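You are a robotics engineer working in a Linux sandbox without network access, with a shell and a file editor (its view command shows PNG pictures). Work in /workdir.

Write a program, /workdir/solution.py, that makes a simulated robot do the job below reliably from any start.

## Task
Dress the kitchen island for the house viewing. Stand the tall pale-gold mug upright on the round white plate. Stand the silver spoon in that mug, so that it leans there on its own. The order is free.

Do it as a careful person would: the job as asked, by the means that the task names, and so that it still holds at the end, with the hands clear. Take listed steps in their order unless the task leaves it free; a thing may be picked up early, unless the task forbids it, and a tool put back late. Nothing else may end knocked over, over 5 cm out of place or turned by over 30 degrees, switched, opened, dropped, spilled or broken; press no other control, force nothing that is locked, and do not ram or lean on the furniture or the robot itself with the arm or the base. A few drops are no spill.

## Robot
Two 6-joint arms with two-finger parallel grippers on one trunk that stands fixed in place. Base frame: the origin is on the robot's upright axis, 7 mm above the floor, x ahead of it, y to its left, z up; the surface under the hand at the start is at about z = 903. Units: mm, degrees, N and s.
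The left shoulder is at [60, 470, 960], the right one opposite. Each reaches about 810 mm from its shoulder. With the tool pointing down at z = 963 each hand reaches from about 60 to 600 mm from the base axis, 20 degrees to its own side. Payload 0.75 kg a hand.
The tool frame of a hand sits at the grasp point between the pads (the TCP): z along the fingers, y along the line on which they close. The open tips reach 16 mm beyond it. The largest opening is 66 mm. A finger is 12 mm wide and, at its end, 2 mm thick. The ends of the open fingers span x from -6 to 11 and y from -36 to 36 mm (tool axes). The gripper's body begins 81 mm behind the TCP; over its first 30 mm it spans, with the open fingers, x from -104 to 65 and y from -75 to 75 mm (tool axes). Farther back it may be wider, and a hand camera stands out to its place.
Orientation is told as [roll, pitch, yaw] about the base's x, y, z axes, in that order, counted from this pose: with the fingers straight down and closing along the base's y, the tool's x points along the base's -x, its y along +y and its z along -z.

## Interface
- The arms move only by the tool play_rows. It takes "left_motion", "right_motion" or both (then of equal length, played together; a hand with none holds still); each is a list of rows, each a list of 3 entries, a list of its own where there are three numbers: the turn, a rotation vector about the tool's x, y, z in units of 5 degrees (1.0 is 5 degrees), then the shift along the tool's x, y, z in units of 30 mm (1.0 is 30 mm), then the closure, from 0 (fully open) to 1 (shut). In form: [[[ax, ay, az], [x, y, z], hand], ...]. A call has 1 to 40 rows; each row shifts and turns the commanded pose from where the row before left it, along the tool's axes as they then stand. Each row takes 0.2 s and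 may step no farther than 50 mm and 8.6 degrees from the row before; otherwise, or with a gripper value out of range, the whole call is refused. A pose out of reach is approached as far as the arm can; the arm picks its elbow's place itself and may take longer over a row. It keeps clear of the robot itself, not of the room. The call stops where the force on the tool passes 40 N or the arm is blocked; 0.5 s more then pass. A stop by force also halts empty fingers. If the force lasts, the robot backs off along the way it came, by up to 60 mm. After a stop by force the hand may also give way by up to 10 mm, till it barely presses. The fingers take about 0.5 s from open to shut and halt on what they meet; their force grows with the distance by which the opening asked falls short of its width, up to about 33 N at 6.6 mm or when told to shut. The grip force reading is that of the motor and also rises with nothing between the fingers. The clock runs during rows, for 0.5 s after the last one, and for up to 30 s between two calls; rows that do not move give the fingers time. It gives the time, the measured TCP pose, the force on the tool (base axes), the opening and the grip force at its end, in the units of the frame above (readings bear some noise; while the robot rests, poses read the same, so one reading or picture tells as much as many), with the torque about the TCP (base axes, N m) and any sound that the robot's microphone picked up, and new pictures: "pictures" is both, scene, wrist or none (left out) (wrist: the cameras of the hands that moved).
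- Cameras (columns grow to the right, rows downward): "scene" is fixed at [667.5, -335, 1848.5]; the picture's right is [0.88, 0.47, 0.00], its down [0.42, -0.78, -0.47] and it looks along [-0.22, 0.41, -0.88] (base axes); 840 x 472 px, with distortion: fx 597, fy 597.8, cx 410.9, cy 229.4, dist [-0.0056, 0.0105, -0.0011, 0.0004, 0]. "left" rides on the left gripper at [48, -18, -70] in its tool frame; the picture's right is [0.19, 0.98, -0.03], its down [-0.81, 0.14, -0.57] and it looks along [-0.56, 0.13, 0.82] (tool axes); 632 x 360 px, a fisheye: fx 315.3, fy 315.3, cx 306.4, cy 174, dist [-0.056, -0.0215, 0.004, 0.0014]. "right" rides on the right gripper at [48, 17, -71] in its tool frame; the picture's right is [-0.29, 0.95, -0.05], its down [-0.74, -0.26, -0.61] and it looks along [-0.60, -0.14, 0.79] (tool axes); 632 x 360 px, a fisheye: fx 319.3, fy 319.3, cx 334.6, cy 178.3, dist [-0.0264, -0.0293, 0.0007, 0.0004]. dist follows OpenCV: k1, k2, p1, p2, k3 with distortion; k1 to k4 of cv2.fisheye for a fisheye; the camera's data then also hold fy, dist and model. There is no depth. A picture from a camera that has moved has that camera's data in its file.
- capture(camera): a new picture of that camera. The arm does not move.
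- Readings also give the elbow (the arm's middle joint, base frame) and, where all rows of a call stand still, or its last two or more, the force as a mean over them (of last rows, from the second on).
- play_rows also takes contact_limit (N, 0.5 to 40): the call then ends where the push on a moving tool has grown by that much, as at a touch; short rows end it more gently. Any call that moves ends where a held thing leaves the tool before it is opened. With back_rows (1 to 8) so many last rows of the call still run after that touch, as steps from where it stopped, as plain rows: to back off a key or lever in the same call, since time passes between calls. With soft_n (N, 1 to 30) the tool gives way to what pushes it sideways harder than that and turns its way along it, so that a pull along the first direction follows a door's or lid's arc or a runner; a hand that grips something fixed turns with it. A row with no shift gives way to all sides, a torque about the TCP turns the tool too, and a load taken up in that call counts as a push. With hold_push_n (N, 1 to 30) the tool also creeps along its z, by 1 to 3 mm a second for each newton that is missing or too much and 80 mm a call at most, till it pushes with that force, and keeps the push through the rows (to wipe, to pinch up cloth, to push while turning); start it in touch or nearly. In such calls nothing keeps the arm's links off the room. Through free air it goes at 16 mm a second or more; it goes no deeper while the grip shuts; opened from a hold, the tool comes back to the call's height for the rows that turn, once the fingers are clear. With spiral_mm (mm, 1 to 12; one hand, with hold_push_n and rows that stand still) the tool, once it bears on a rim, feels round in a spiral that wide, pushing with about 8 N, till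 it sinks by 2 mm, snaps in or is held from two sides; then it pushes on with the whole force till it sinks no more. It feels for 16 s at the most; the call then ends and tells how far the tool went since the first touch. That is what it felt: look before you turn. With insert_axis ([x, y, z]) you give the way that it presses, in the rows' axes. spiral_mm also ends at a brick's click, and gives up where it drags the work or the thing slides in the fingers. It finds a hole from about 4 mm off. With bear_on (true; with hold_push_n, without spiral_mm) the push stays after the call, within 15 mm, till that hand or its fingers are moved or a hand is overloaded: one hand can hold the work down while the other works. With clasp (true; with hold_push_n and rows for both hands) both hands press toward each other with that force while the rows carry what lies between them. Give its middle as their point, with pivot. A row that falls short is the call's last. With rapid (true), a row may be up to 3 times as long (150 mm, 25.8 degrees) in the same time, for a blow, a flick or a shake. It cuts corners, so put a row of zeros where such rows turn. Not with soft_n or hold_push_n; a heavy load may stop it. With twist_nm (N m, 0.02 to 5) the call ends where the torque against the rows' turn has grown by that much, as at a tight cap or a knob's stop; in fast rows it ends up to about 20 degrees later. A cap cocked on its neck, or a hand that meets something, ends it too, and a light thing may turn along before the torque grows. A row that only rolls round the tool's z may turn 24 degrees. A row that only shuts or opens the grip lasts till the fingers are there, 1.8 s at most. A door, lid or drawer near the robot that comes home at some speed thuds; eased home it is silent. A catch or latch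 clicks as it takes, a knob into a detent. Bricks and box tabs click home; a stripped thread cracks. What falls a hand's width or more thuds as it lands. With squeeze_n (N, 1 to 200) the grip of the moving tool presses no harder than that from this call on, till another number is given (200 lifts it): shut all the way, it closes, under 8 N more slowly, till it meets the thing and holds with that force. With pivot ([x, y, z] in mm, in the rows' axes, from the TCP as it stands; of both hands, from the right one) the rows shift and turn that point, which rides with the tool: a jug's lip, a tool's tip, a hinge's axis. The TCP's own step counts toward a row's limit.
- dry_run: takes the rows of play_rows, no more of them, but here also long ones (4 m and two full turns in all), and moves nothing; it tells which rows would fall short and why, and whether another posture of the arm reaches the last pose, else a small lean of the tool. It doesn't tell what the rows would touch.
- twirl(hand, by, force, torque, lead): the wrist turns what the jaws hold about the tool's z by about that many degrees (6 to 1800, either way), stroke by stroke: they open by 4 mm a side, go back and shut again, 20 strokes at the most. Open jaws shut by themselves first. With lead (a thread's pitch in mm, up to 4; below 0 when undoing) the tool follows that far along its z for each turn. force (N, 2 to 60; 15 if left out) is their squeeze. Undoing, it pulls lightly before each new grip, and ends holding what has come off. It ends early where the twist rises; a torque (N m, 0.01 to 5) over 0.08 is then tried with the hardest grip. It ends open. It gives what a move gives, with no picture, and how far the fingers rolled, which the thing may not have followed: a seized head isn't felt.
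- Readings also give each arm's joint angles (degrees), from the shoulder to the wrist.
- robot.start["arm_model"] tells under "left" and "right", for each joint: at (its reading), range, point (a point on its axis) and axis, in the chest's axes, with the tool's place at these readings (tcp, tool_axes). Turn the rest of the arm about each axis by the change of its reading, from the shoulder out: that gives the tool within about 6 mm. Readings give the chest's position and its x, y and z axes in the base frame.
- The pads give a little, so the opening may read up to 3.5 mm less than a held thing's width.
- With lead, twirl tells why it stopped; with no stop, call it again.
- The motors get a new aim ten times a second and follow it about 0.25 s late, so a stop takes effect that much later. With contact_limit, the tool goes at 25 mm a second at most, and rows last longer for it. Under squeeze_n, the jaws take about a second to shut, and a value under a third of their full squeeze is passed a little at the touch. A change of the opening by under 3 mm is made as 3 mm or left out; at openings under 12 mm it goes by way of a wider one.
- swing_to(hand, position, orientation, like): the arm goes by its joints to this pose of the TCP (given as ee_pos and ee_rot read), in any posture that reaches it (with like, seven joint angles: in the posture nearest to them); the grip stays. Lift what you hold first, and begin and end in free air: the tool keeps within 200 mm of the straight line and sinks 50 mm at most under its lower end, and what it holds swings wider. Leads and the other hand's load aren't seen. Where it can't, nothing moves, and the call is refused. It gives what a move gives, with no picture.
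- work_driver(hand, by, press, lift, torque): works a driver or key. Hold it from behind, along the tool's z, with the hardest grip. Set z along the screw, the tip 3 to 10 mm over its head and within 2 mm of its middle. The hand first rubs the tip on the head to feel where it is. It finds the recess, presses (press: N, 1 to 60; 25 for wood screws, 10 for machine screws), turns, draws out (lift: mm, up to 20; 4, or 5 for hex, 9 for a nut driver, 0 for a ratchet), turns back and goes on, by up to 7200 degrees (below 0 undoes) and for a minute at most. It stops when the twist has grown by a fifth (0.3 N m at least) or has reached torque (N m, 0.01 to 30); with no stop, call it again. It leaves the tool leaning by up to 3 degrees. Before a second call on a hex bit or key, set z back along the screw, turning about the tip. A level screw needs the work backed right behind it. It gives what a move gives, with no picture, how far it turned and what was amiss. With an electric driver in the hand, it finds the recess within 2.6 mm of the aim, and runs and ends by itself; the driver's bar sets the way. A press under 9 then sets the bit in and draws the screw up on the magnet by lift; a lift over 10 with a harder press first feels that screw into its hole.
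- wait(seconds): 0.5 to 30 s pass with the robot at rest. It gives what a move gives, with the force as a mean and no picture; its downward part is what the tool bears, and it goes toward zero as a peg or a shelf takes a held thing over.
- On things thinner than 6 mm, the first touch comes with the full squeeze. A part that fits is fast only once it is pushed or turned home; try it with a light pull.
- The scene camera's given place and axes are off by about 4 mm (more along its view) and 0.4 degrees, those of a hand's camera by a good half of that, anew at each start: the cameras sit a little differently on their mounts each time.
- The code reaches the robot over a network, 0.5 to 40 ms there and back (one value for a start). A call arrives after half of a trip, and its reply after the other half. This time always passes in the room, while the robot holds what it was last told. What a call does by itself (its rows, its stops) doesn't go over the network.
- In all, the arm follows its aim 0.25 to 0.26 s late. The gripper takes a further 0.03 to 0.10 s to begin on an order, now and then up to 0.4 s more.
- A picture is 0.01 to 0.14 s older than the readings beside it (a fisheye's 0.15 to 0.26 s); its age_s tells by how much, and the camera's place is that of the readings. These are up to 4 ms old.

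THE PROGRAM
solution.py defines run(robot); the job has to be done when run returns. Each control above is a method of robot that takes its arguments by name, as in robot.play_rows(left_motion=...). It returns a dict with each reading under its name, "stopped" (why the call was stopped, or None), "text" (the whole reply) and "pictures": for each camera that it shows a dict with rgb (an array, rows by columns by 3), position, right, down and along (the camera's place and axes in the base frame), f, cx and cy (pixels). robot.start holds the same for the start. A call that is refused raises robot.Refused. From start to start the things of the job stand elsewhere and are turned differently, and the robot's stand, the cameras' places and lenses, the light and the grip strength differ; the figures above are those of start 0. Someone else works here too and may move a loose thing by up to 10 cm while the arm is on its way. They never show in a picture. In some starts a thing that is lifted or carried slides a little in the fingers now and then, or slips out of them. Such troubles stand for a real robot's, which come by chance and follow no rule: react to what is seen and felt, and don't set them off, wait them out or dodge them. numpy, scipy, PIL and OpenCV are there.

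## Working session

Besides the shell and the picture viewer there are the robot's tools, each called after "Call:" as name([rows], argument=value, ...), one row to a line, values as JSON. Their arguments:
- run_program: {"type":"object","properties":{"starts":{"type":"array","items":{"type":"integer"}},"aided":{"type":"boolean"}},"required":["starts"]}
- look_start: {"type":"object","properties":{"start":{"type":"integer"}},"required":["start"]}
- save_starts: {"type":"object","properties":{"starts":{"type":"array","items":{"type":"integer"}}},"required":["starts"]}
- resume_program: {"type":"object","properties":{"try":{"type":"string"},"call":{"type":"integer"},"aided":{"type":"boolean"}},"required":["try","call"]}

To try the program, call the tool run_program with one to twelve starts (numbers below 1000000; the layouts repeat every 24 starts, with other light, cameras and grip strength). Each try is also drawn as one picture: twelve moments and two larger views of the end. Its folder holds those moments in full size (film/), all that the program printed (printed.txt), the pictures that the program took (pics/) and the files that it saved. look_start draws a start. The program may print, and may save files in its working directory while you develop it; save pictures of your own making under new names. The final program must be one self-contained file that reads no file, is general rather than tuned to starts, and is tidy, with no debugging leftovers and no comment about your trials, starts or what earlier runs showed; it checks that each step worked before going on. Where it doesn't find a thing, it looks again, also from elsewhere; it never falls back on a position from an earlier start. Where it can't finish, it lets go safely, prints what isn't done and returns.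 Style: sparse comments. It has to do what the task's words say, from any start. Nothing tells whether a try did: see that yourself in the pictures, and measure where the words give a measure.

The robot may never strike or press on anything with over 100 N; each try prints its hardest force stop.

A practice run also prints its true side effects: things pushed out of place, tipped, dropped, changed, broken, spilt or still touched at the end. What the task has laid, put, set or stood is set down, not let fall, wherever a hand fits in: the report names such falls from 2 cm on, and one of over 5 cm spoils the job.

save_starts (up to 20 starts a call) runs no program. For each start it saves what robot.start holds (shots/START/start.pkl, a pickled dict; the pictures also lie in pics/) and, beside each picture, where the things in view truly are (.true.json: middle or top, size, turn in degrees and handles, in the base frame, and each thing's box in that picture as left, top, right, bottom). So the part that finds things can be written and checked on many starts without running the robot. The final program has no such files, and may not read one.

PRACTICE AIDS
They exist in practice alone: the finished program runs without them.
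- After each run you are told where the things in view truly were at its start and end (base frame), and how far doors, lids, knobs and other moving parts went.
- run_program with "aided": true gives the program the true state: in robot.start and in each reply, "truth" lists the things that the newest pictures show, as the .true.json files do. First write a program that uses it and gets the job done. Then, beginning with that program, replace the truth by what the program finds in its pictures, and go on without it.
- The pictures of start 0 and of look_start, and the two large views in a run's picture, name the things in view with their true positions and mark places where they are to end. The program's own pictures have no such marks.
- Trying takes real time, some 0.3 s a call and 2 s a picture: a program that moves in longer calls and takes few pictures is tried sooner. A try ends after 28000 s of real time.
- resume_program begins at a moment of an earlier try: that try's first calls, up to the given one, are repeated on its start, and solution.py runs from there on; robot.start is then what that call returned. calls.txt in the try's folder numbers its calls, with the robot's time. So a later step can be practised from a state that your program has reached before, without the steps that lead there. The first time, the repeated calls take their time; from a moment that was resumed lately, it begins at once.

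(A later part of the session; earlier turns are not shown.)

```bash
cd /workdir && cat dev/d_task.py
```

```text
# ---------------------------------------------------------------- planning
# A hold is the pose of a hand in a thing's grip frame. Plans are tuples that begin with their leeway.

MUG_PINCH, SPOON_PINCH = np.array([3.0, 0, 9]), np.array([3.0, 0, 10])
MUG_OPENING, SPOON_OPENING, CARRY_HEIGHT = 31.0, 28.0, 39.0
SPOON_PITCH, SPOON_POINT = 112.0, np.array([33.5, 0, 15])
AMPLE = 8.0


def pinch_pose(point, azimuth, pitch, pinch=SPOON_PINCH):
    R = aim(azimuth, pitch)
    return point - R @ pinch, R


def first_ample(plans):
    """The first plan with ample leeway, else the one with the most."""
    seen = []
    for plan in plans:
        if plan[0] >= AMPLE:
            return plan
        seen.append(plan)
    return best(seen)


def outward(hand, point):
    return bearing(point[:2] - shoulder(hand)[:2])


def hands_near(point):
    return sorted(HANDS, key=lambda hand: np.linalg.norm(point[:2] - shoulder(hand)[:2]))


def on_plate(x):
    return off_plate(x, place_of(x, MUG)) < 24 and not fallen(x)


def off_spoon(x, place):
    spine = to_world(x, SPOON, np.linspace(SPOON_END, SPOON_POINT, 11))
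    return np.linalg.norm(spine[:, :2] - place, axis=1).min()


def headway(x, pose):
    """Height of the hand's body over the island and the plate."""
    points = pose[0] + np.vstack(HAND_HULLS) @ pose[1].T
    over_plate = np.linalg.norm(points[:, :2] - place_of(x, PLATE), axis=1) < PLATE_RADIUS + 20
    return (points[:, 2] - PLATE_HEIGHT * over_plate).min() - x[TABLE]


def with_mug(x, place, yaw):
    x = x.copy()
    lift = PLATE_FLOOR if off_plate(x, place) < 40 else 0
    x[[MUG, MUG + 1, MUG + YAW, MUG + LIFT, MUG + DIP, MUG + ROLL]] = *place, yaw, lift, 0, 0
    return x


def way_out(hold, back, aside=0.0):
    """The shift, in the mug's frame, that takes the fingers off its rim or out of its handle."""
    if hold[0][2] > 30:
        return -back * hold[1][:, 2]
    return np.array([-aside, -back * np.sign(hold[1][1, 2]), 0])


def mug_pose(x, hold, back=0.0, aside=0.0):
    return compose(grip_frame(x, MUG), shifted(hold, way_out(hold, back, aside)))


def aloft(x, hold, pose):
    """The hand's pose, raised or lowered till the lowest point of the held mug is at carrying height."""
    grip, R = compose(pose, inverted(hold))
    lowest = grip[2] + ((MUG_HULL - GRIP[MUG]) @ R[2]).min() * x[MUG + SIZE] / 100
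    return raised(pose, x[TABLE] + CARRY_HEIGHT - lowest)


def hover_pose(x, hold):
    return aloft(x, hold, mug_pose(x, hold))


def mug_leeway(hand, x, hold, back=60):
    """As leeway, for taking the mug or leaving it; under its weight the elbow needs more bend."""
    hover = hover_pose(x, hold)
    return min(leeway(hand, [mug_pose(x, hold), mug_pose(x, hold, back), hover]), (inverse(hand, *hover)[2] - 41) / 3)


def rim_holds(x):
    """Holds on the upper half of the lying mug's rim, one finger inside, from its top down."""
    top = bearing(frame_of(x, MUG)[1][2])
    for pitch, angle, azimuth in product((40, 60), sorted(range(-105, 106, 15), key=abs), (90, -90)):
        wall = rot_z(top + angle) @ [mug_radius(139) - 2, 0, 139] - GRIP[MUG]
        yield compose((wall * x[MUG + SIZE] / 100, rot_z(top + angle) @ rot_y(5)),
                      pinch_pose(0, azimuth, pitch, MUG_PINCH))


def mug_grasps(hand, x):
    """Leeway and hold of the ways to take the mug by its handle or, if it lies, by its rim."""
    if fallen(x):
        grasps = [(min(mug_leeway(hand, x, hold, 100), headway(x, mug_pose(x, hold)) - 12), hold)
                  for hold in rim_holds(x)]
        return sorted(grasps, key=lambda grasp: -min(grasp[0], 2 * AMPLE))[:3]
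    azimuth = -90 if to_local(x, MUG, shoulder(hand))[1] > 0 else 90
    holds = [pinch_pose(0, azimuth, pitch, MUG_PINCH) for pitch in (22, 13, 32, 40)]
    return [(mug_leeway(hand, x, hold, 100), hold) for hold in holds]


def mug_grasp(hand, x):
    return best(mug_grasps(hand, x))


def easy_yaw(hand, x, hold, place):
    """The mug's yaw at a new place for which the hand need not turn much."""
    return outward(hand, place) - bearing(hold[1][:, 2]) if fallen(x) else x[MUG + YAW]


def carry_leeway(hand, x, goal, hold):
    margin = mug_leeway(hand, goal, hold)
    if margin < 0:
        return margin
    ends = inverse(hand, *hover_pose(x, hold)), inverse(hand, *hover_pose(goal, hold))
    route = [aloft(x, hold, forward(hand, q)) for q in stations(*ends)]
    if fallen(x):
        return min(margin, leeway(hand, route), *(headway(x, pose) - 12 for pose in route))
    tilt = np.degrees(np.arccos(min(1, *(R[2] @ hold[1][2] for _, R in route))))
    return min(margin, leeway(hand, route), 28 - tilt)


def placing(hand, x, hold):
    """Leeway and outcome of setting the mug on the plate, turned as little as will do."""
    plate = place_of(x, PLATE)
    goals = (with_mug(x, plate - short * heading(outward(hand, plate))[:2], easy_yaw(hand, x, hold, plate) + turn)
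             for short in (2, 10) for turn in sorted(range(-120, 121, 8), key=abs))
    return first_ample((carry_leeway(hand, x, goal, hold), goal) for goal in goals)


def mug_plan(x):
    """Leeway, hand, hold and outcome of taking the mug straight to the plate."""
    def plan(hand, margin, hold):
        hopeful = margin > -4 and off_plate(x, shoulder(hand)[:2]) < UPPER_ARM + FOREARM + HAND - 10
        then, goal = placing(hand, x, hold) if hopeful else (-99, x)
        return min(margin, then), hand, hold, goal

    return first_ample(plan(hand, *grasp) for hand in hands_near(place_of(x, PLATE)) for grasp in mug_grasps(hand, x))


def spoon_frame(x):
    """Grip frame of the lying spoon, with part of its roll as far as the table allows."""
    roll = np.clip(0.6 * x[SPOON + ROLL], -11, 11) * (abs(x[SPOON + ROLL]) < 45)
    return to_world(x, SPOON, GRIP[SPOON]), rot_z(x[SPOON + YAW]) @ rot([roll, 0, 0])


def spoon_grasp(hand, x):
    """Leeway, skew and pitch of a hand that takes the lying spoon by its handle."""
    def plan(skew, pitch):
        pose = compose(spoon_frame(x), pinch_pose(0, 180 + skew, pitch))
        margin = leeway(hand, [pose, raised(pose, 40)]) + 4
        return min(margin, off_mug(x, swept(hand, [pose]), 0) - 15) if margin > 0 else margin, skew, pitch

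    return first_ample(plan(skew, SPOON_PITCH + change)
                       for skew in (0, -12, 12, -24, 24) for change in (0, -8, 6, -16))


def hanging_pose(x, hold, point, azimuth, tilt):
    """The hand's pose with the spoon's point there, swung outward by tilt from plumb."""
    grip, axes = inverted(hold)
    chord = axes @ (SPOON_POINT - GRIP[SPOON]) * x[SPOON + SIZE] / 100
    R = aim(azimuth, np.degrees(np.arcsin(unit(chord)[2])) - tilt) @ rot_z(-bearing(chord))
    return point - R @ (grip + chord), R


def dipping_route(x, hold, azimuth, tilt, shares=(1, 0.7, 0.4, 0.1)):
    """Poses that take the spoon's point down the mug's axis, from over its rim (1) to its floor (0)."""
    floor, rim = to_world(x, MUG, [MUG_FLOOR * UP, MUG_HEIGHT * UP])
    return [hanging_pose(x, hold, floor + s * (rim + 25 * UP - floor), azimuth, 1 + tilt - (1 - s) * min(tilt, 19))
            for s in shares]


def resting_pose(hand, x, hold, azimuth):
    """The pose that brings the spoon's point nearest to the mug's floor, with the fingers off the rim."""
    floor, rim = to_world(x, MUG, [MUG_FLOOR * UP, MUG_HEIGHT * UP])
    poses = (hanging_pose(x, hold, floor + 0.8 * min(lean, 0) * heading(azimuth), azimuth, lean)
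             for lean in (-12, -8, -4, 1, 6, 11))
    p, R = first_ample((leeway(hand, [raised(pose, 15)]) + 5, pose) for pose in poses)[1]
    fingers = p + np.vstack(finger_hulls(SPOON_OPENING)) @ R.T - rim
    over_rim = abs(np.hypot(fingers[:, 0], fingers[:, 1]) - 42) < 8
    return raised((p, R), 2 - fingers[over_rim, 2].min(initial=2))


def spoon_stances(hand, x, hold, side=1, start=None):
    """Leeway, azimuth and tilt of the ways to lower the spoon into the mug."""
    for tilt in (10, 19, 24, 29):
        for aside in (15, 30, 0, 50, -15, -30, -50):
            azimuth = outward(hand, place_of(x, MUG)) + side * aside
            route = dipping_route(x, hold, azimuth, tilt)
            approach = line(start, route[0], 20)[3:] if start else []
            yield leeway(hand, approach + route) + 3, azimuth, tilt


def spoon_plan(x):
    """Leeway and hand for standing the spoon in the mug as things are."""
    def plan(hand):
        margin, _, pitch = spoon_grasp(hand, x)
        steep = (stance for stance in spoon_stances(hand, x, pinch_pose(0, 180, pitch)) if stance[2] < 20)
        return min(margin, first_ample(steep)[0]), hand

    return first_ample(plan(hand) for hand in hands_near(place_of(x, SPOON)))


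def erecting_routes(hand, x, start, pitch):
    """Leeway, legs, azimuth and tilt of the ways from the lying spoon to one that hangs beside the mug."""
    hold, point = pinch_pose(0, 180, pitch), start[0] + start[1] @ SPOON_PINCH
    spine = (np.linspace(0, SPOON_POINT - GRIP[SPOON] - 11 * UP, 5) - hold[0]) @ hold[1]
    body = np.vstack([spine, 1.15 * np.vstack(HAND_HULLS) + 25 * UP])
    away = unit(np.append(point[:2] - place_of(x, MUG), 0))
    for lift in (26, 100, 190):
        for margin, azimuth, tilt in spoon_stances(hand, x, hold, -np.sign(inverse(hand, *start)[5])):
            aside = azimuth - outward(hand, place_of(x, MUG))
            erect = pinch_pose(point + (lift + 150) * UP, outward(hand, point) + aside, pitch - 94)
            turn = [raised((p, R), point[2] + lift - p[2] - (body @ R[2]).min())
                    for p, R in joint_line(hand, inverse(hand, *raised(start, 26)), inverse(hand, *erect), 0.5)]
            rise = line(turn[-1], shifted(dipping_route(x, hold, azimuth, tilt)[0], 110 * away), 14)
            route = (turn + rise)[::3]
            gap = min(off_mug(x, np.vstack([p + spine @ R.T for p, R in route]), 0) - 10,
                      off_mug(x, swept(hand, route[::2]), 0) - 15)
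            yield min(margin, leeway(hand, route) + 4, gap), (turn, rise), azimuth, tilt


def direct_plan(x, spoon_lies):
    """The first step of a plan without stopovers, with the leeway of the whole."""
    if on_plate(x):
        return spoon_plan(x)
    margin, hand, hold, goal = mug_plan(x)
    if not spoon_lies or margin < -AMPLE:
        return margin, hand, hold, goal
    after = spoon_plan(goal)[0] if off_spoon(x, place_of(x, PLATE)) > 65 else -99
    before, spoon_hand = spoon_plan(x)
    if after >= min(before, AMPLE) or fallen(x):
        return min(margin, after), hand, hold, goal
    return min(margin, before), spoon_hand


def stopover_plans(x, spoon_lies, ground):
    """Leeway, hand, hold and outcome of first moving the mug to a free spot, nearest spots first."""
    places = np.mgrid[ground[0][0]:ground[1][0]:35, ground[0][1]:ground[1][1]:35].reshape(2, -1).T
    grasps = [(hand, *grasp) for hand in HANDS for grasp in mug_grasps(hand, x)]
    needed = max(min(max(grasp[1] for grasp in grasps) - 1, AMPLE), -3)
    grasps = [(hand, hold) for hand, margin, hold in grasps if margin > needed][:3]
    for place in sorted(places, key=lambda place: np.linalg.norm(place - place_of(x, MUG))):
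        if off_plate(x, place) < x[PLATE + SIZE] / 100 * PLATE_RADIUS + 52 or spoon_lies and off_spoon(x, place) < 75:
            continue
        for turn, (hand, hold) in product((0, -20, 20, -45, 45, -80, 80), grasps):
            goal = with_mug(x, place, easy_yaw(hand, x, hold, place) + turn)
            if carry_leeway(hand, x, goal, hold) > needed - 1:
                then = max(mug_grasp(h, goal)[0] for h in HANDS) if fallen(x) else direct_plan(goal, spoon_lies)[0]
                yield then + 2, hand, hold, goal


def drag_grasp(hand, x, thing):
    """Leeway and hold of a hand that pinches the handle of a lying thing from above, as steeply as it can."""
    point, axes = grip_frame(x, thing)
    bar = axes[:, 2 if thing == MUG else 0]

    def plan(pitch, aside, side):
        along = aim(outward(hand, point) + aside, pitch)[:, 2]
        across = side * unit(np.cross(bar, along))
        R = np.c_[np.cross(across, along), across, along]
        pose = point - R @ SPOON_PINCH, R
        margin = min(leeway(hand, [pose, raised(pose, 45)]), headway(x, pose), 55 - 100 * abs(across[2]))
        if margin > -AMPLE:
            points = np.vstack(arm_hulls(hand, *pose, SPOON_OPENING))
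            margin = min(margin, off_mug(x, points, 0, 0) + 8 if thing == MUG else off_mug(x, points, 0) - 8)
        return margin, compose(inverted((point, axes)), pose)

    return first_ample(plan(*choice) for choice in product((90, 75, 62, 52, 45), (0, -20, 20, -40, 40, -65, 65), (1, -1)))


def footprint(x, thing):
    spine = np.linspace(SPOON_END, SPOON_POINT, 11)
    hull = {MUG: np.vstack([MUG_HULL, RING * 37 + 76 * UP]), PLATE: RING * PLATE_RADIUS, SPOON: spine}[thing]
    return to_world(x, thing, hull)


def drag_plans(x, thing, others, ground):
    """Leeway, hand, hold and end pose of dragging a lying thing to where it can be taken, short ways first."""
    point, axes = grip_frame(x, thing)
    shape = (footprint(x, thing) - point) @ axes
    obstacles = cKDTree(np.vstack([footprint(x, other)[:, :2] for other in others]))
    grasps = [(*drag_grasp(hand, x, thing), hand) for hand in hands_near(point)]
    moves = product(range(-200, 81, 40), range(-200, 201, 40), range(-125, 126, 25))
    for dx, dy, turn in sorted(moves, key=np.linalg.norm)[1:]:
        frame = point + [dx, dy, 0], rot_z(turn) @ axes
        stages = [(p + shape @ R.T)[:, :2] for p, R in (between((point, axes), frame, s / 4) for s in range(5))]
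        gaps = [obstacles.query(stage)[0].min() for stage in stages]
        if min(gaps) < min(gaps[0] - 3, 20) or gaps[-1] < 25 or stages[-1][:, 0].mean() < ground[0][0]:
            continue
        goal = Belief(x, np.eye(len(x))).put(thing, frame, 1, 1, 1).x
        for margin, hold, hand in grasps:
            if margin > -4:
                end = compose(frame, hold)
                way = leeway(hand, line(compose((point, axes), hold), end, 40)) + max(AMPLE + 2 - margin, 0)
                yield min(way, way > 0 and TAKING[thing](hand, goal)[0] - 6), hand, hold, end


TAKING = {MUG: mug_grasp, SPOON: spoon_grasp}


# --------------------------------------------------------------------- job

class Job:
    def __init__(self, robot):
        self.robot, self.reply, self.belief = robot, robot.start, Belief()
        self.arms = {hand: Arm(self, hand) for hand in HANDS}
        self.spoon_lies, self.spoon_in, self.ground, self.error_limit = True, False, None, 34

    @property
    def x(self):
        return self.belief.x

    def other(self, arm):
        return self.arms[HANDS[arm.hand == "left"]]

    def take_arm(self, hand):
        self.other(self.arms[hand]).park()
        return self.arms[hand]

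    # Looking

    def picture(self, camera):
        return self.robot.capture(camera=camera)["pictures"][camera]

    def view(self, camera):
        picture = dict(self.picture(camera))
< truncated lines 332-369 >
...rm.hand], 1]), R
                if (leeway(arm.hand, [pose]) > 3 and room(self.x, arm.hand, [pose]) > 70
                        and taken.query(swept(arm.hand, [pose]))[0].min() > 90):
                    arm.travel(pose)
                    return True
        return False

    def search(self, thing, hint):
        """Look for a thing with the hands' cameras: at a hinted place, then all over the island."""
        spots = [(hands_near(hint)[0], np.append(hint, self.x[TABLE]))]
        spots += [(hand, (shoulder(hand) + 560 * heading(-SIDE[hand] * inward)) * [1, 1, 0] + self.x[TABLE] * UP)
                  for hand in hands_near(hint) for inward in (45, 15, -15)]
        for hand, spot in spots:
            if (self.watch(self.take_arm(hand), spot, (220, 280, 340, 420))
                    and self.accept(self.guess(self.view(hand), thing), thing, FOUND)):
                return True
        return False

    def look_into_mug(self, hand, votes):
        """Measure the mug from close by, adding to the votes on its handle; gives a belief with the spoon in it."""
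        if not self.watch(self.take_arm(hand), to_world(self.x, MUG, [10, 0, 95]), (200, 240, 300, 380, 480)):
            return self.belief.copy()
        view = self.view(hand)
        if not self.accept(self.belief.matched(view, MUG, False).with_handle(view, votes), MUG):
            raise Setback("the mug is not where it was")
        votes += self.belief.handle_votes(view)
        self.confirm(view, PLATE)
        return self.belief.with_spoon_in_mug(view)

    def survey(self):
        """Find all three things afresh."""
        for arm in self.arms.values():
            arm.park()
        view = self.view("scene")
        for thing in (PLATE, MUG):
            if not self.confirm(view, thing):
                guess = self.guess(view, thing)
                if not (self.accept(guess, thing, FOUND) or self.search(thing, place_of(guess.x, thing))):
                    raise Impasse(f"the {NAMES[thing]} is not to be seen")
        if fallen(self.x):
            self.spoon_in, self.spoon_lies = False, self.accept(self.belief.discovered(view, SPOON), SPOON, FOUND)
            return
        near, far = hands_near(place_of(self.x, MUG))
        votes = self.belief.handle_votes(view)
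        leaning = self.look_into_mug(near, votes)
        lying = self.belief.discovered(view, SPOON)
        unseen = not self.spoon_lies and leaning.score < SURE[SPOON] and lying.score < FOUND[SPOON]
        if unseen or self.belief.spread(MUG + YAW) > 15:
            leaning = self.look_into_mug(far, votes)
            lying = self.belief.discovered(view, SPOON)
        odds = leaning.score - lying.score + (-0.15 if self.spoon_lies else 0.15)
        self.spoon_in = odds > 0 and self.accept(leaning, SPOON)
        self.spoon_lies = not self.spoon_in and (
            self.accept(lying, SPOON, FOUND) or self.search(SPOON, place_of(lying.x, SPOON)))

    def views_of(self, arm, target):
        """Pictures of a hand's surroundings, in which its target has been found again."""
        other = self.other(arm)
        views = [self.view(camera) for camera in ["scene"] + [other.hand] * (not other.parked)]
        if not (any([self.confirm(view, target) for view in views]) or any(self.find(view, target) for view in views)
                or all(view.hides(self.x, target) for view in views)):
            raise Setback(f"the {NAMES[target]} is not to be seen")
        return views

    def sight_hand(self, arm, views):
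        """Measure a hand's error by where its fingers show."""
        guess = self.belief.put(FINGERS, arm.reading, 12, 2, 2).reset(OPENING, [arm.width], [0.1])
        total, belief = guess.sighted([view.masking(self.x, [self.other(arm).hand]) for view in views], FINGERS)
        (p, R), (p_read, R_read) = grip_frame(belief.x, FINGERS), arm.reading
        if total:
            error = np.r_[p - p_read, rotvec(R @ R_read.T)]
            self.belief = belief.reset(ERROR[arm.hand].start, error, Belief.HAND_SPREAD / 2)

    def sight(self, arm, views, thing, holds, doubts):
        """The likeliest of the holds, corrected by the pictures; the first is the expected one."""
        guesses = [self.belief.put(thing, compose(arm.pose, inverted(hold)), *doubts) for hold in holds]
        results = [guess.loosen(thing + LIFT, [8]).sighted(views, thing) for guess in guesses]
        _, self.belief = best((total + 0.15 * (i == 0), belief) for i, (total, belief) in enumerate(results))
        return compose(inverted(grip_frame(self.x, thing)), arm.pose)

    def sight_mug(self, arm, hold):
        slips = [(hold[0], hold[1] @ rot_y(slip)) for slip in (0, -15, 15, -30, 30, -45, 45)]
        return self.sight(arm, self.views_of(arm, PLATE), MUG, slips, (8, 4, 5))

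    def sight_spoon(self, arm, hold):
        views = self.views_of(arm, MUG)
        self.sight_hand(arm, views)
        views = [view.masking(self.x, HANDS).without_rims(self.x) for view in views]
        slips = [compose((0, rot([twist, 0, 0]) @ rot_y(-droop)), hold)
                 for droop in (0, 14, -14, 28, 42) for twist in ((90, -90) if arm.width < 4 else (0,))]
        return self.sight(arm, views, SPOON, slips, (3.5, 0.1, 4))

    # The mug

    def take_mug(self, arm, hold):
        self.expect(arm, MUG)
        for back, aside in ((85, 15), (45, 0)):
            arm.move(mug_pose(self.x, hold, back, aside), within=6)
            self.expect(arm, MUG)
        arm.grip(MUG_OPENING)
        arm.move(mug_pose(self.x, hold, 22), 6)
        self.confirm(self.view(arm.hand), MUG)
        arm.move(mug_pose(self.x, hold), 5, within=2.5)
        arm.grip(0)
        if not (1.5 if fallen(self.x) else 4) < arm.width < 14:
            raise Setback("the fingers have missed the mug")

    def carry_mug(self, arm, grasp, goal):
        """Bring the mug over its new place; gives the hold as it is by then."""
        hold, offset = grasp, place_of(goal, MUG) - place_of(goal, PLATE)
        arm.move(raised(hover_pose(self.x, hold), 6), 6, within=9)
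        for _ in range(4):
            with suppress(Strain):
                for pose in arm.arc(hover_pose(goal, hold)):
                    arm.move(aloft(self.x, hold, pose), 12, within=6)
            hold = self.sight_mug(arm, grasp)
            if on_plate(goal) and off_plate(self.x, place_of(goal, PLATE)) > 15:
                margin, goal = placing(arm.hand, self.x, hold)
                offset = place_of(goal, MUG) - place_of(goal, PLATE)
                if margin < 0:
                    raise Setback("the plate has been moved out of reach")
            else:
                goal = with_mug(self.x, place_of(self.x, PLATE) + offset, goal[MUG + YAW])
            # Drawing back strains a stretched arm, so a place a little too far out will do.
            miss = place_of(self.x, MUG) - place_of(goal, MUG) - 4 * heading(outward(arm.hand, arm.pose[0]))[:2]
            if np.linalg.norm(miss) < 11 and mug_tilt(self.x) < 7:
                break
        if np.linalg.norm(miss) > 22:
            raise Setback("the mug does not get to its place")
        return hold

    def set_mug_down(self, arm, hold):
        for _ in range(4):
            held = self.belief.put(MUG, compose(arm.pose, inverted(hold)), 1, 1, 1).x
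            place = place_of(held, MUG) + heading(outward(arm.hand, arm.pose[0]))[:2]
            goal = with_mug(held, place, held[MUG + YAW])
            self.belief = self.belief.put(MUG, grip_frame(goal, MUG), 0.1, 5, 0.1).loosen(MUG, [7, 7])
            with suppress(Strain):
                return arm.touch_down(mug_pose(goal, hold), 14, 6.5)
        raise Setback("the mug cannot be set down")

    def move_mug(self, arm, hold, goal):
        back = 140 if leeway(arm.hand, [mug_pose(self.x, hold, 140, 25)]) > 0 else 100
        arm.travel(mug_pose(self.x, hold, back, 25))
        self.watch(self.other(arm), to_world(goal, MUG, 60 * UP), (280, 340, 420, 520, 640),
                   line(hover_pose(self.x, hold), hover_pose(goal, hold), 90))
        try:
            self.take_mug(arm, hold)
            self.set_mug_down(arm, self.carry_mug(arm, hold, goal))
        except Setback:
            arm.put_back()
            raise
        finally:
            arm.let_go(MUG_OPENING, arm.pose[1] @ hold[1].T @ way_out(hold, 110), dip=5)

    # The spoon

    def take_spoon(self, arm):
        """Gives the pose and the pitch with which the spoon was taken."""
        _, skew, pitch = spoon_grasp(arm.hand, self.x)
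        hold = pinch_pose(0, 180 + skew, pitch)
        arm.travel(raised(compose(spoon_frame(self.x), hold), 95))
        self.expect(arm, SPOON)
        arm.opening = SPOON_OPENING + 12
        arm.move(raised(compose(spoon_frame(self.x), hold), 42), within=6)
        self.expect(arm, SPOON)
        arm.opening = SPOON_OPENING + abs(skew) / 3
        arm.touch_down(compose(spoon_frame(self.x), hold), 26, 10)
        arm.grip(0)
        start = arm.pose
        if 0.5 < arm.width < 17:
            arm.follow(line(start, raised(start, 16), 4))
        if not 0.5 < arm.width < 17:
            raise Setback("the fingers have missed the spoon")
        return start, pitch

    def dip_spoon(self, arm, grasp, azimuth, tilt):
        """Bring the hanging spoon over the mug and lower it to the floor."""
        for _ in range(6):
            before = place_of(self.x, MUG)
            hold = self.sight_spoon(arm, grasp)
            moved = np.linalg.norm(place_of(self.x, MUG) - before) > 15
            if moved or leeway(arm.hand, dipping_route(self.x, hold, azimuth, tilt)) < 0:
                side = 1 if wrap(azimuth - outward(arm.hand, before)) > 0 else -1
                margin, azimuth, tilt = first_ample(spoon_stances(arm.hand, self.x, hold, side, arm.pose))
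                if margin < -5:
                    raise Setback("the spoon cannot be brought over the mug")
            top = dipping_route(self.x, hold, azimuth, tilt)[0]
            if apart(arm.pose, top) < 10:
                break
            if top[0][2] > arm.pose[0][2] + 8:
                arm.move(raised(arm.pose, top[0][2] - arm.pose[0][2]), within=6)
            arm.move(top, 9, within=4)
        for pose in dipping_route(self.x, hold, azimuth, tilt, (1, 0.75, 0.5, 0.25)):
            arm.move(pose, 8, within=4)
        self.sight_hand(arm, self.views_of(arm, MUG))
        if np.hypot(*to_local(self.x, MUG, compose(arm.pose, inverted(hold))[0])[:2]) > MUG_RIM + 5:
            raise Setback("the spoon has gone down beside the mug")
        arm.follow(line(arm.pose, resting_pose(arm.hand, self.x, hold, azimuth), 4))

    def stand_spoon(self, arm):
        self.watch(arm, to_world(self.x, SPOON, [-65, 0, 0]), (130, 170, 220, 280))
        self.belief.loosen(SPOON, [5, 5, 2, 1, 0, 1.5, 9])
        if not self.find(self.view(arm.hand), SPOON) or spoon_grasp(arm.hand, self.x)[0] < -3:
            raise Setback("the spoon is not where it was")
        hold = pinch_pose(0, 180, SPOON_PITCH)
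        stances = [pose for aside in (-30, 30) for pose in
                   dipping_route(self.x, hold, outward(arm.hand, place_of(self.x, MUG)) + aside, 10, (1, 0))]
        self.watch(self.other(arm), to_world(self.x, MUG, MUG_HEIGHT * UP), (220, 270, 330, 400, 500, 620),
                   [raised(compose(spoon_frame(self.x), hold), 95), *stances])
        try:
            start, pitch = self.take_spoon(arm)
            _, (turn, rise), azimuth, tilt = first_ample(erecting_routes(arm.hand, self.x, start, pitch))
            arm.follow(line(arm.pose, turn[0], 6) + turn)
            self.belief.forget(arm.hand)
            arm.follow(rise)
            self.dip_spoon(arm, pinch_pose(0, 180, pitch), azimuth, tilt)
            self.spoon_lies = False
        except Setback:
            arm.put_back()
            raise
        finally:
            arm.let_go(SPOON_OPENING - 5, 50 * UP - 55 * arm.pose[1][:, 2])

    # The whole

    def drag(self, thing, arm, hold, end):
        """Slide a lying thing over the island by its handle."""
        def grasp(height):
            return raised(compose(grip_frame(self.x, thing), hold), height)

        arm.travel(shifted(grasp(50), -60 * grasp(0)[1][:, 2]))
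        try:
            self.expect(arm, thing)
            arm.opening = SPOON_OPENING
            arm.move(grasp(42), within=6)
            self.expect(arm, thing)
            arm.touch_down(grasp(0), 26, 10)
            arm.grip(0)
            if arm.width < 0.5:
                raise Setback(f"the fingers have missed the {NAMES[thing]}")
            height = arm.pose[0][2] + 6
            arm.move(raised(arm.pose, 6), 4, within=5)
            arm.move(raised(end, height - end[0][2]), 7, within=8)
        finally:
            arm.let_go(SPOON_OPENING, 60 * UP - 50 * arm.pose[1][:, 2])

    def next_step(self):
        if self.ground is None:
            places = np.array([place_of(self.x, thing) for thing in (MUG, PLATE, SPOON)[:2 + self.spoon_lies]])
            self.ground = places.min(0) - [70, 80], places.max(0) + [0, 80]
        things = (MUG, PLATE, SPOON)[:2 + self.spoon_lies]
        lying = MUG if fallen(self.x) else SPOON
        margin = max(TAKING[lying](hand, self.x)[0] for hand in HANDS) if lying in things else AMPLE
        if margin < (5 if lying == MUG else 2):
            stay = (margin if margin > 2 else -4,)
            plan = first_ample(chain([stay], drag_plans(self.x, lying, set(things) - {lying}, self.ground)))
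            if plan is not stay:
                return self.drag(lying, self.take_arm(plan[1]), *plan[2:])
        plan = direct_plan(self.x, self.spoon_lies)
        if plan[0] < 3:
            plan = first_ample(chain([(plan[0] + 3, *plan[1:])], stopover_plans(self.x, self.spoon_lies, self.ground)))
        margin, hand, *mug_move = plan
        if margin < -1:
            raise Impasse("the things cannot be brought together")
        if mug_move:
            self.move_mug(self.take_arm(hand), *mug_move)
        else:
            self.stand_spoon(self.take_arm(hand))

    def undone(self):
        return (["the mug does not stand on the plate"] * (not on_plate(self.x))
                + ["the spoon is not seen in the mug"] * (not self.spoon_in))

    def run(self):
        patience, undone = 26, ["the mug and the spoon have not been placed"]
        while patience >= 0:
            patience -= 1
            try:
                self.survey()
                undone = self.undone()
                if patience < 0 or on_plate(self.x) and not self.spoon_lies:
                    break
                self.next_step()
            except Setback as trouble:
                print("Setback:", trouble)
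                patience -= 5 * isinstance(trouble, Impasse)
        for arm in self.arms.values():
            with suppress(Setback):
                arm.park()
        print("Not done: " + "; ".join(undone) if undone else "Done.")


def run(robot):
    Job(robot).run()
```

```bash
cd /workdir && sed -n 328,372p dev/d_task.py; cat dev/a_geom.py
```

```text
        return self.robot.capture(camera=camera)["pictures"][camera]

    def view(self, camera):
        picture = dict(self.picture(camera))
        if camera in self.arms:
            picture["position"] = picture["position"] + self.arms[camera].reading[1] @ self.arms[camera].mount
        return View(camera, picture, {hand: (*arm.reading, arm.width) for hand, arm in self.arms.items()}, self.x)

    def accept(self, belief, thing, scores=SURE):
        if belief.score > scores[thing]:
            self.belief = belief
        return belief.score > scores[thing]

    def confirm(self, view, thing):
        """Whether the thing shows about where it is believed to be."""
        belief = self.belief.copy().loosen(thing, [2, 2, 1, 0.3]).matched(view, thing)
        error = np.linalg.norm(belief.x[ERROR[view.name]][:3]) if view.name in ERROR else 0
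        if error > self.error_limit and belief.score > SURE[thing]:
            # Likelier a moved thing than a hand so far off, unless it keeps coming up.
            self.error_limit += 5
            return False
        return self.accept(belief, thing)

    def find(self, view, thing):
        return self.confirm(view, thing) or self.accept(self.belief.discovered(view, thing), thing, FOUND)

    def guess(self, view, thing):
        belief = self.belief.discovered(view, thing)
        return best_of([belief, self.belief.with_mug_fallen(view)]) if thing == MUG else belief

    def expect(self, arm, thing):
        if not self.confirm(self.view(arm.hand), thing):
            raise Setback(f"the {NAMES[thing]} is not where it was")

    def watch(self, arm, point, distances, other_poses=()):
        """Bring a hand's camera to bear on a point, clear of the other arm in those poses, if it can."""
        other = self.other(arm)
        taken = cKDTree(swept(other.hand, [other.pose, *other_poses]))
        for distance in distances:
            for pitch in (80, 70, 60, 50):
                R = aim(outward(arm.hand, point), pitch)
                pose = point - distance * R @ unit([-0.45, 0.18 * SIDE[arm.hand], 1]), R
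                if (leeway(arm.hand, [pose]) > 3 and room(self.x, arm.hand, [pose]) > 70
                        and taken.query(swept(arm.hand, [pose]))[0].min() > 90):
                    arm.travel(pose)
"""Stand the mug on the plate and the spoon in the mug. Units: mm and degrees."""
import copy
from contextlib import suppress
from itertools import chain, permutations, product

import cv2
import numpy as np
from scipy.spatial import cKDTree
from scipy.spatial.transform import Rotation

HANDS = ("left", "right")
SIDE = {"left": 1, "right": -1}
UP = np.array([0.0, 0.0, 1.0])
TOOL_DOWN = np.diag([-1.0, 1.0, -1.0])
UPPER_ARM, FOREARM, HAND, CRANK = 305.94, 300.0, 200.0, 11.31
FULL_OPENING = 66.0


class Setback(Exception):
    """A step did not work; the scene has to be looked at afresh."""


class Impasse(Setback):
    """No step can be taken as things are."""


class Strain(Setback):
    """A stop by force with a nearly straight arm, where the joints' friction reads as a push."""


def best(options):
    """Of tuples that begin with a score, the highest."""
    return max(options, key=lambda option: option[0])


# ---------------------------------------------------------------- geometry

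def unit(v):
    v = np.asarray(v, float)
    return v / (np.linalg.norm(v, axis=-1, keepdims=True) + 1e-12)


def wrap(a):
    return (a + 180.0) % 360.0 - 180.0


def heading(a):
    a = np.radians(a)
    return np.stack([np.cos(a), np.sin(a), 0 * a], -1)


def bearing(v):
    return np.degrees(np.arctan2(v[1], v[0]))


def rot_z(a):
    c, s = np.cos(np.radians(a)), np.sin(np.radians(a))
    return np.array([[c, -s, 0], [s, c, 0], [0, 0, 1]])


def rot_y(a):
    c, s = np.cos(np.radians(a)), np.sin(np.radians(a))
    return np.array([[c, 0, s], [0, 1, 0], [-s, 0, c]])


def rot(v):
    return cv2.Rodrigues(np.radians(np.asarray(v, float)))[0]


def rotvec(R):
    return Rotation.from_matrix(R).as_rotvec(degrees=True)


def aim(azimuth, pitch):
    """Tool axes with the fingers pointing along azimuth, pitch below level."""
    return rot_z(azimuth) @ rot_y(90 + pitch)


def compose(a, b):
    return a[0] + a[1] @ b[0], a[1] @ b[1]


def inverted(pose):
    return -pose[0] @ pose[1], pose[1].T


def shifted(pose, shift):
    return pose[0] + shift, pose[1]


def raised(pose, height):
    return shifted(pose, height * UP)


def between(a, b, share):
    return a[0] + share * (b[0] - a[0]), rot(share * rotvec(b[1] @ a[1].T)) @ a[1]


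def apart(a, b):
    """Distance between two poses, with a degree counted as 3 mm."""
    return max(np.linalg.norm(b[0] - a[0]), 3 * np.linalg.norm(rotvec(b[1] @ a[1].T)))


def shoulder(hand):
    return np.array([60.0, 470.0 * SIDE[hand], 960.0])


def elbow(hand, q):
    return shoulder(hand) + UPPER_ARM * (rot_z(q[0]) @ rot_y(q[1] + CRANK))[:, 2]


def forward(hand, q):
    F = rot_z(q[0]) @ rot_y(q[1] + q[2])
    R = F @ rot_z(q[3]) @ rot_y(q[4]) @ rot_z(q[5])
    return elbow(hand, q) + FOREARM * F[:, 2] + HAND * R[:, 2], R


def inverse(hand, p, R):
    """Joint angles, signed as the right arm's; a pose too far off gives a straight arm."""
    w = p - HAND * R[:, 2] - shoulder(hand)
    d = np.linalg.norm(w)
    lift, bend = np.degrees(np.arccos(np.clip(
        [(UPPER_ARM ** 2 + d * d - FOREARM ** 2) / (2 * UPPER_ARM * d),
         (d * d - UPPER_ARM ** 2 - FOREARM ** 2) / (2 * UPPER_ARM * FOREARM)], -1, 1)))
    q = [bearing(w), np.degrees(np.arccos(w[2] / d)) - lift - CRANK, bend + CRANK]
    W = (rot_z(q[0]) @ rot_y(q[1] + q[2])).T @ R
    return np.array(q + [bearing(W[:, 2]), np.degrees(np.arccos(np.clip(W[2, 2], -1, 1))),
                         bearing([-W[2, 0], W[2, 1]])])


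def box(xs, ys, zs, n=3):
    axes = [np.linspace(lo, hi, n) for lo, hi in (xs, ys, zs)]
    return np.stack(np.meshgrid(*axes), -1).reshape(-1, 3)


FINGER_EDGES = np.linspace(box((-1.6, 8), (0, 2.1), (15, 15), 2)[::2],
                           box((-14, 15.1), (3.1, 17), (-20, -20), 2)[::2], 15, axis=1)
FINGER_HULLS = [np.vstack([*FINGER_EDGES, box((-20, 21), (3, 19), (-62, -40))]),
                np.vstack([box((-11, 18), (12, 22), (-45, -27)), box((-11, 18), (8, 27), (-40, -32))]),
                box((-3, 21), (3, 31), (-66, -42))]
HAND_HULLS = [box((-35, 35), (-75, 75), (-111, -62), 4), box((30, 65), (-35, 35), (-111, -62)),
              box((-135, -35), (-35, 35), (-150, -75), 4), box((-40, 40), (-40, 40), (-235, -111), 4)]


def on_both_fingers(points, opening):
    return [(points + [0, opening / 2, 0]) * [1, side, 1] for side in (1, -1)]


def finger_hulls(opening):
    return [hull for part in FINGER_HULLS for hull in on_both_fingers(part, opening)]


def arm_hulls(hand, p, R, opening):
    """Point clouds whose convex hulls cover the fingers, the hand and the two long links."""
    hulls = [p + h @ R.T for h in finger_hulls(opening) + HAND_HULLS]
    joints = [p - HAND * R[:, 2], elbow(hand, inverse(hand, p, R)), shoulder(hand)]
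    girth = box((-30, 30), (-30, 30), (-30, 30), 2)
    return hulls + [(np.linspace(a, b, 7)[:, None] + girth).reshape(-1, 3)
                    for a, b in zip(joints, joints[1:])]
```

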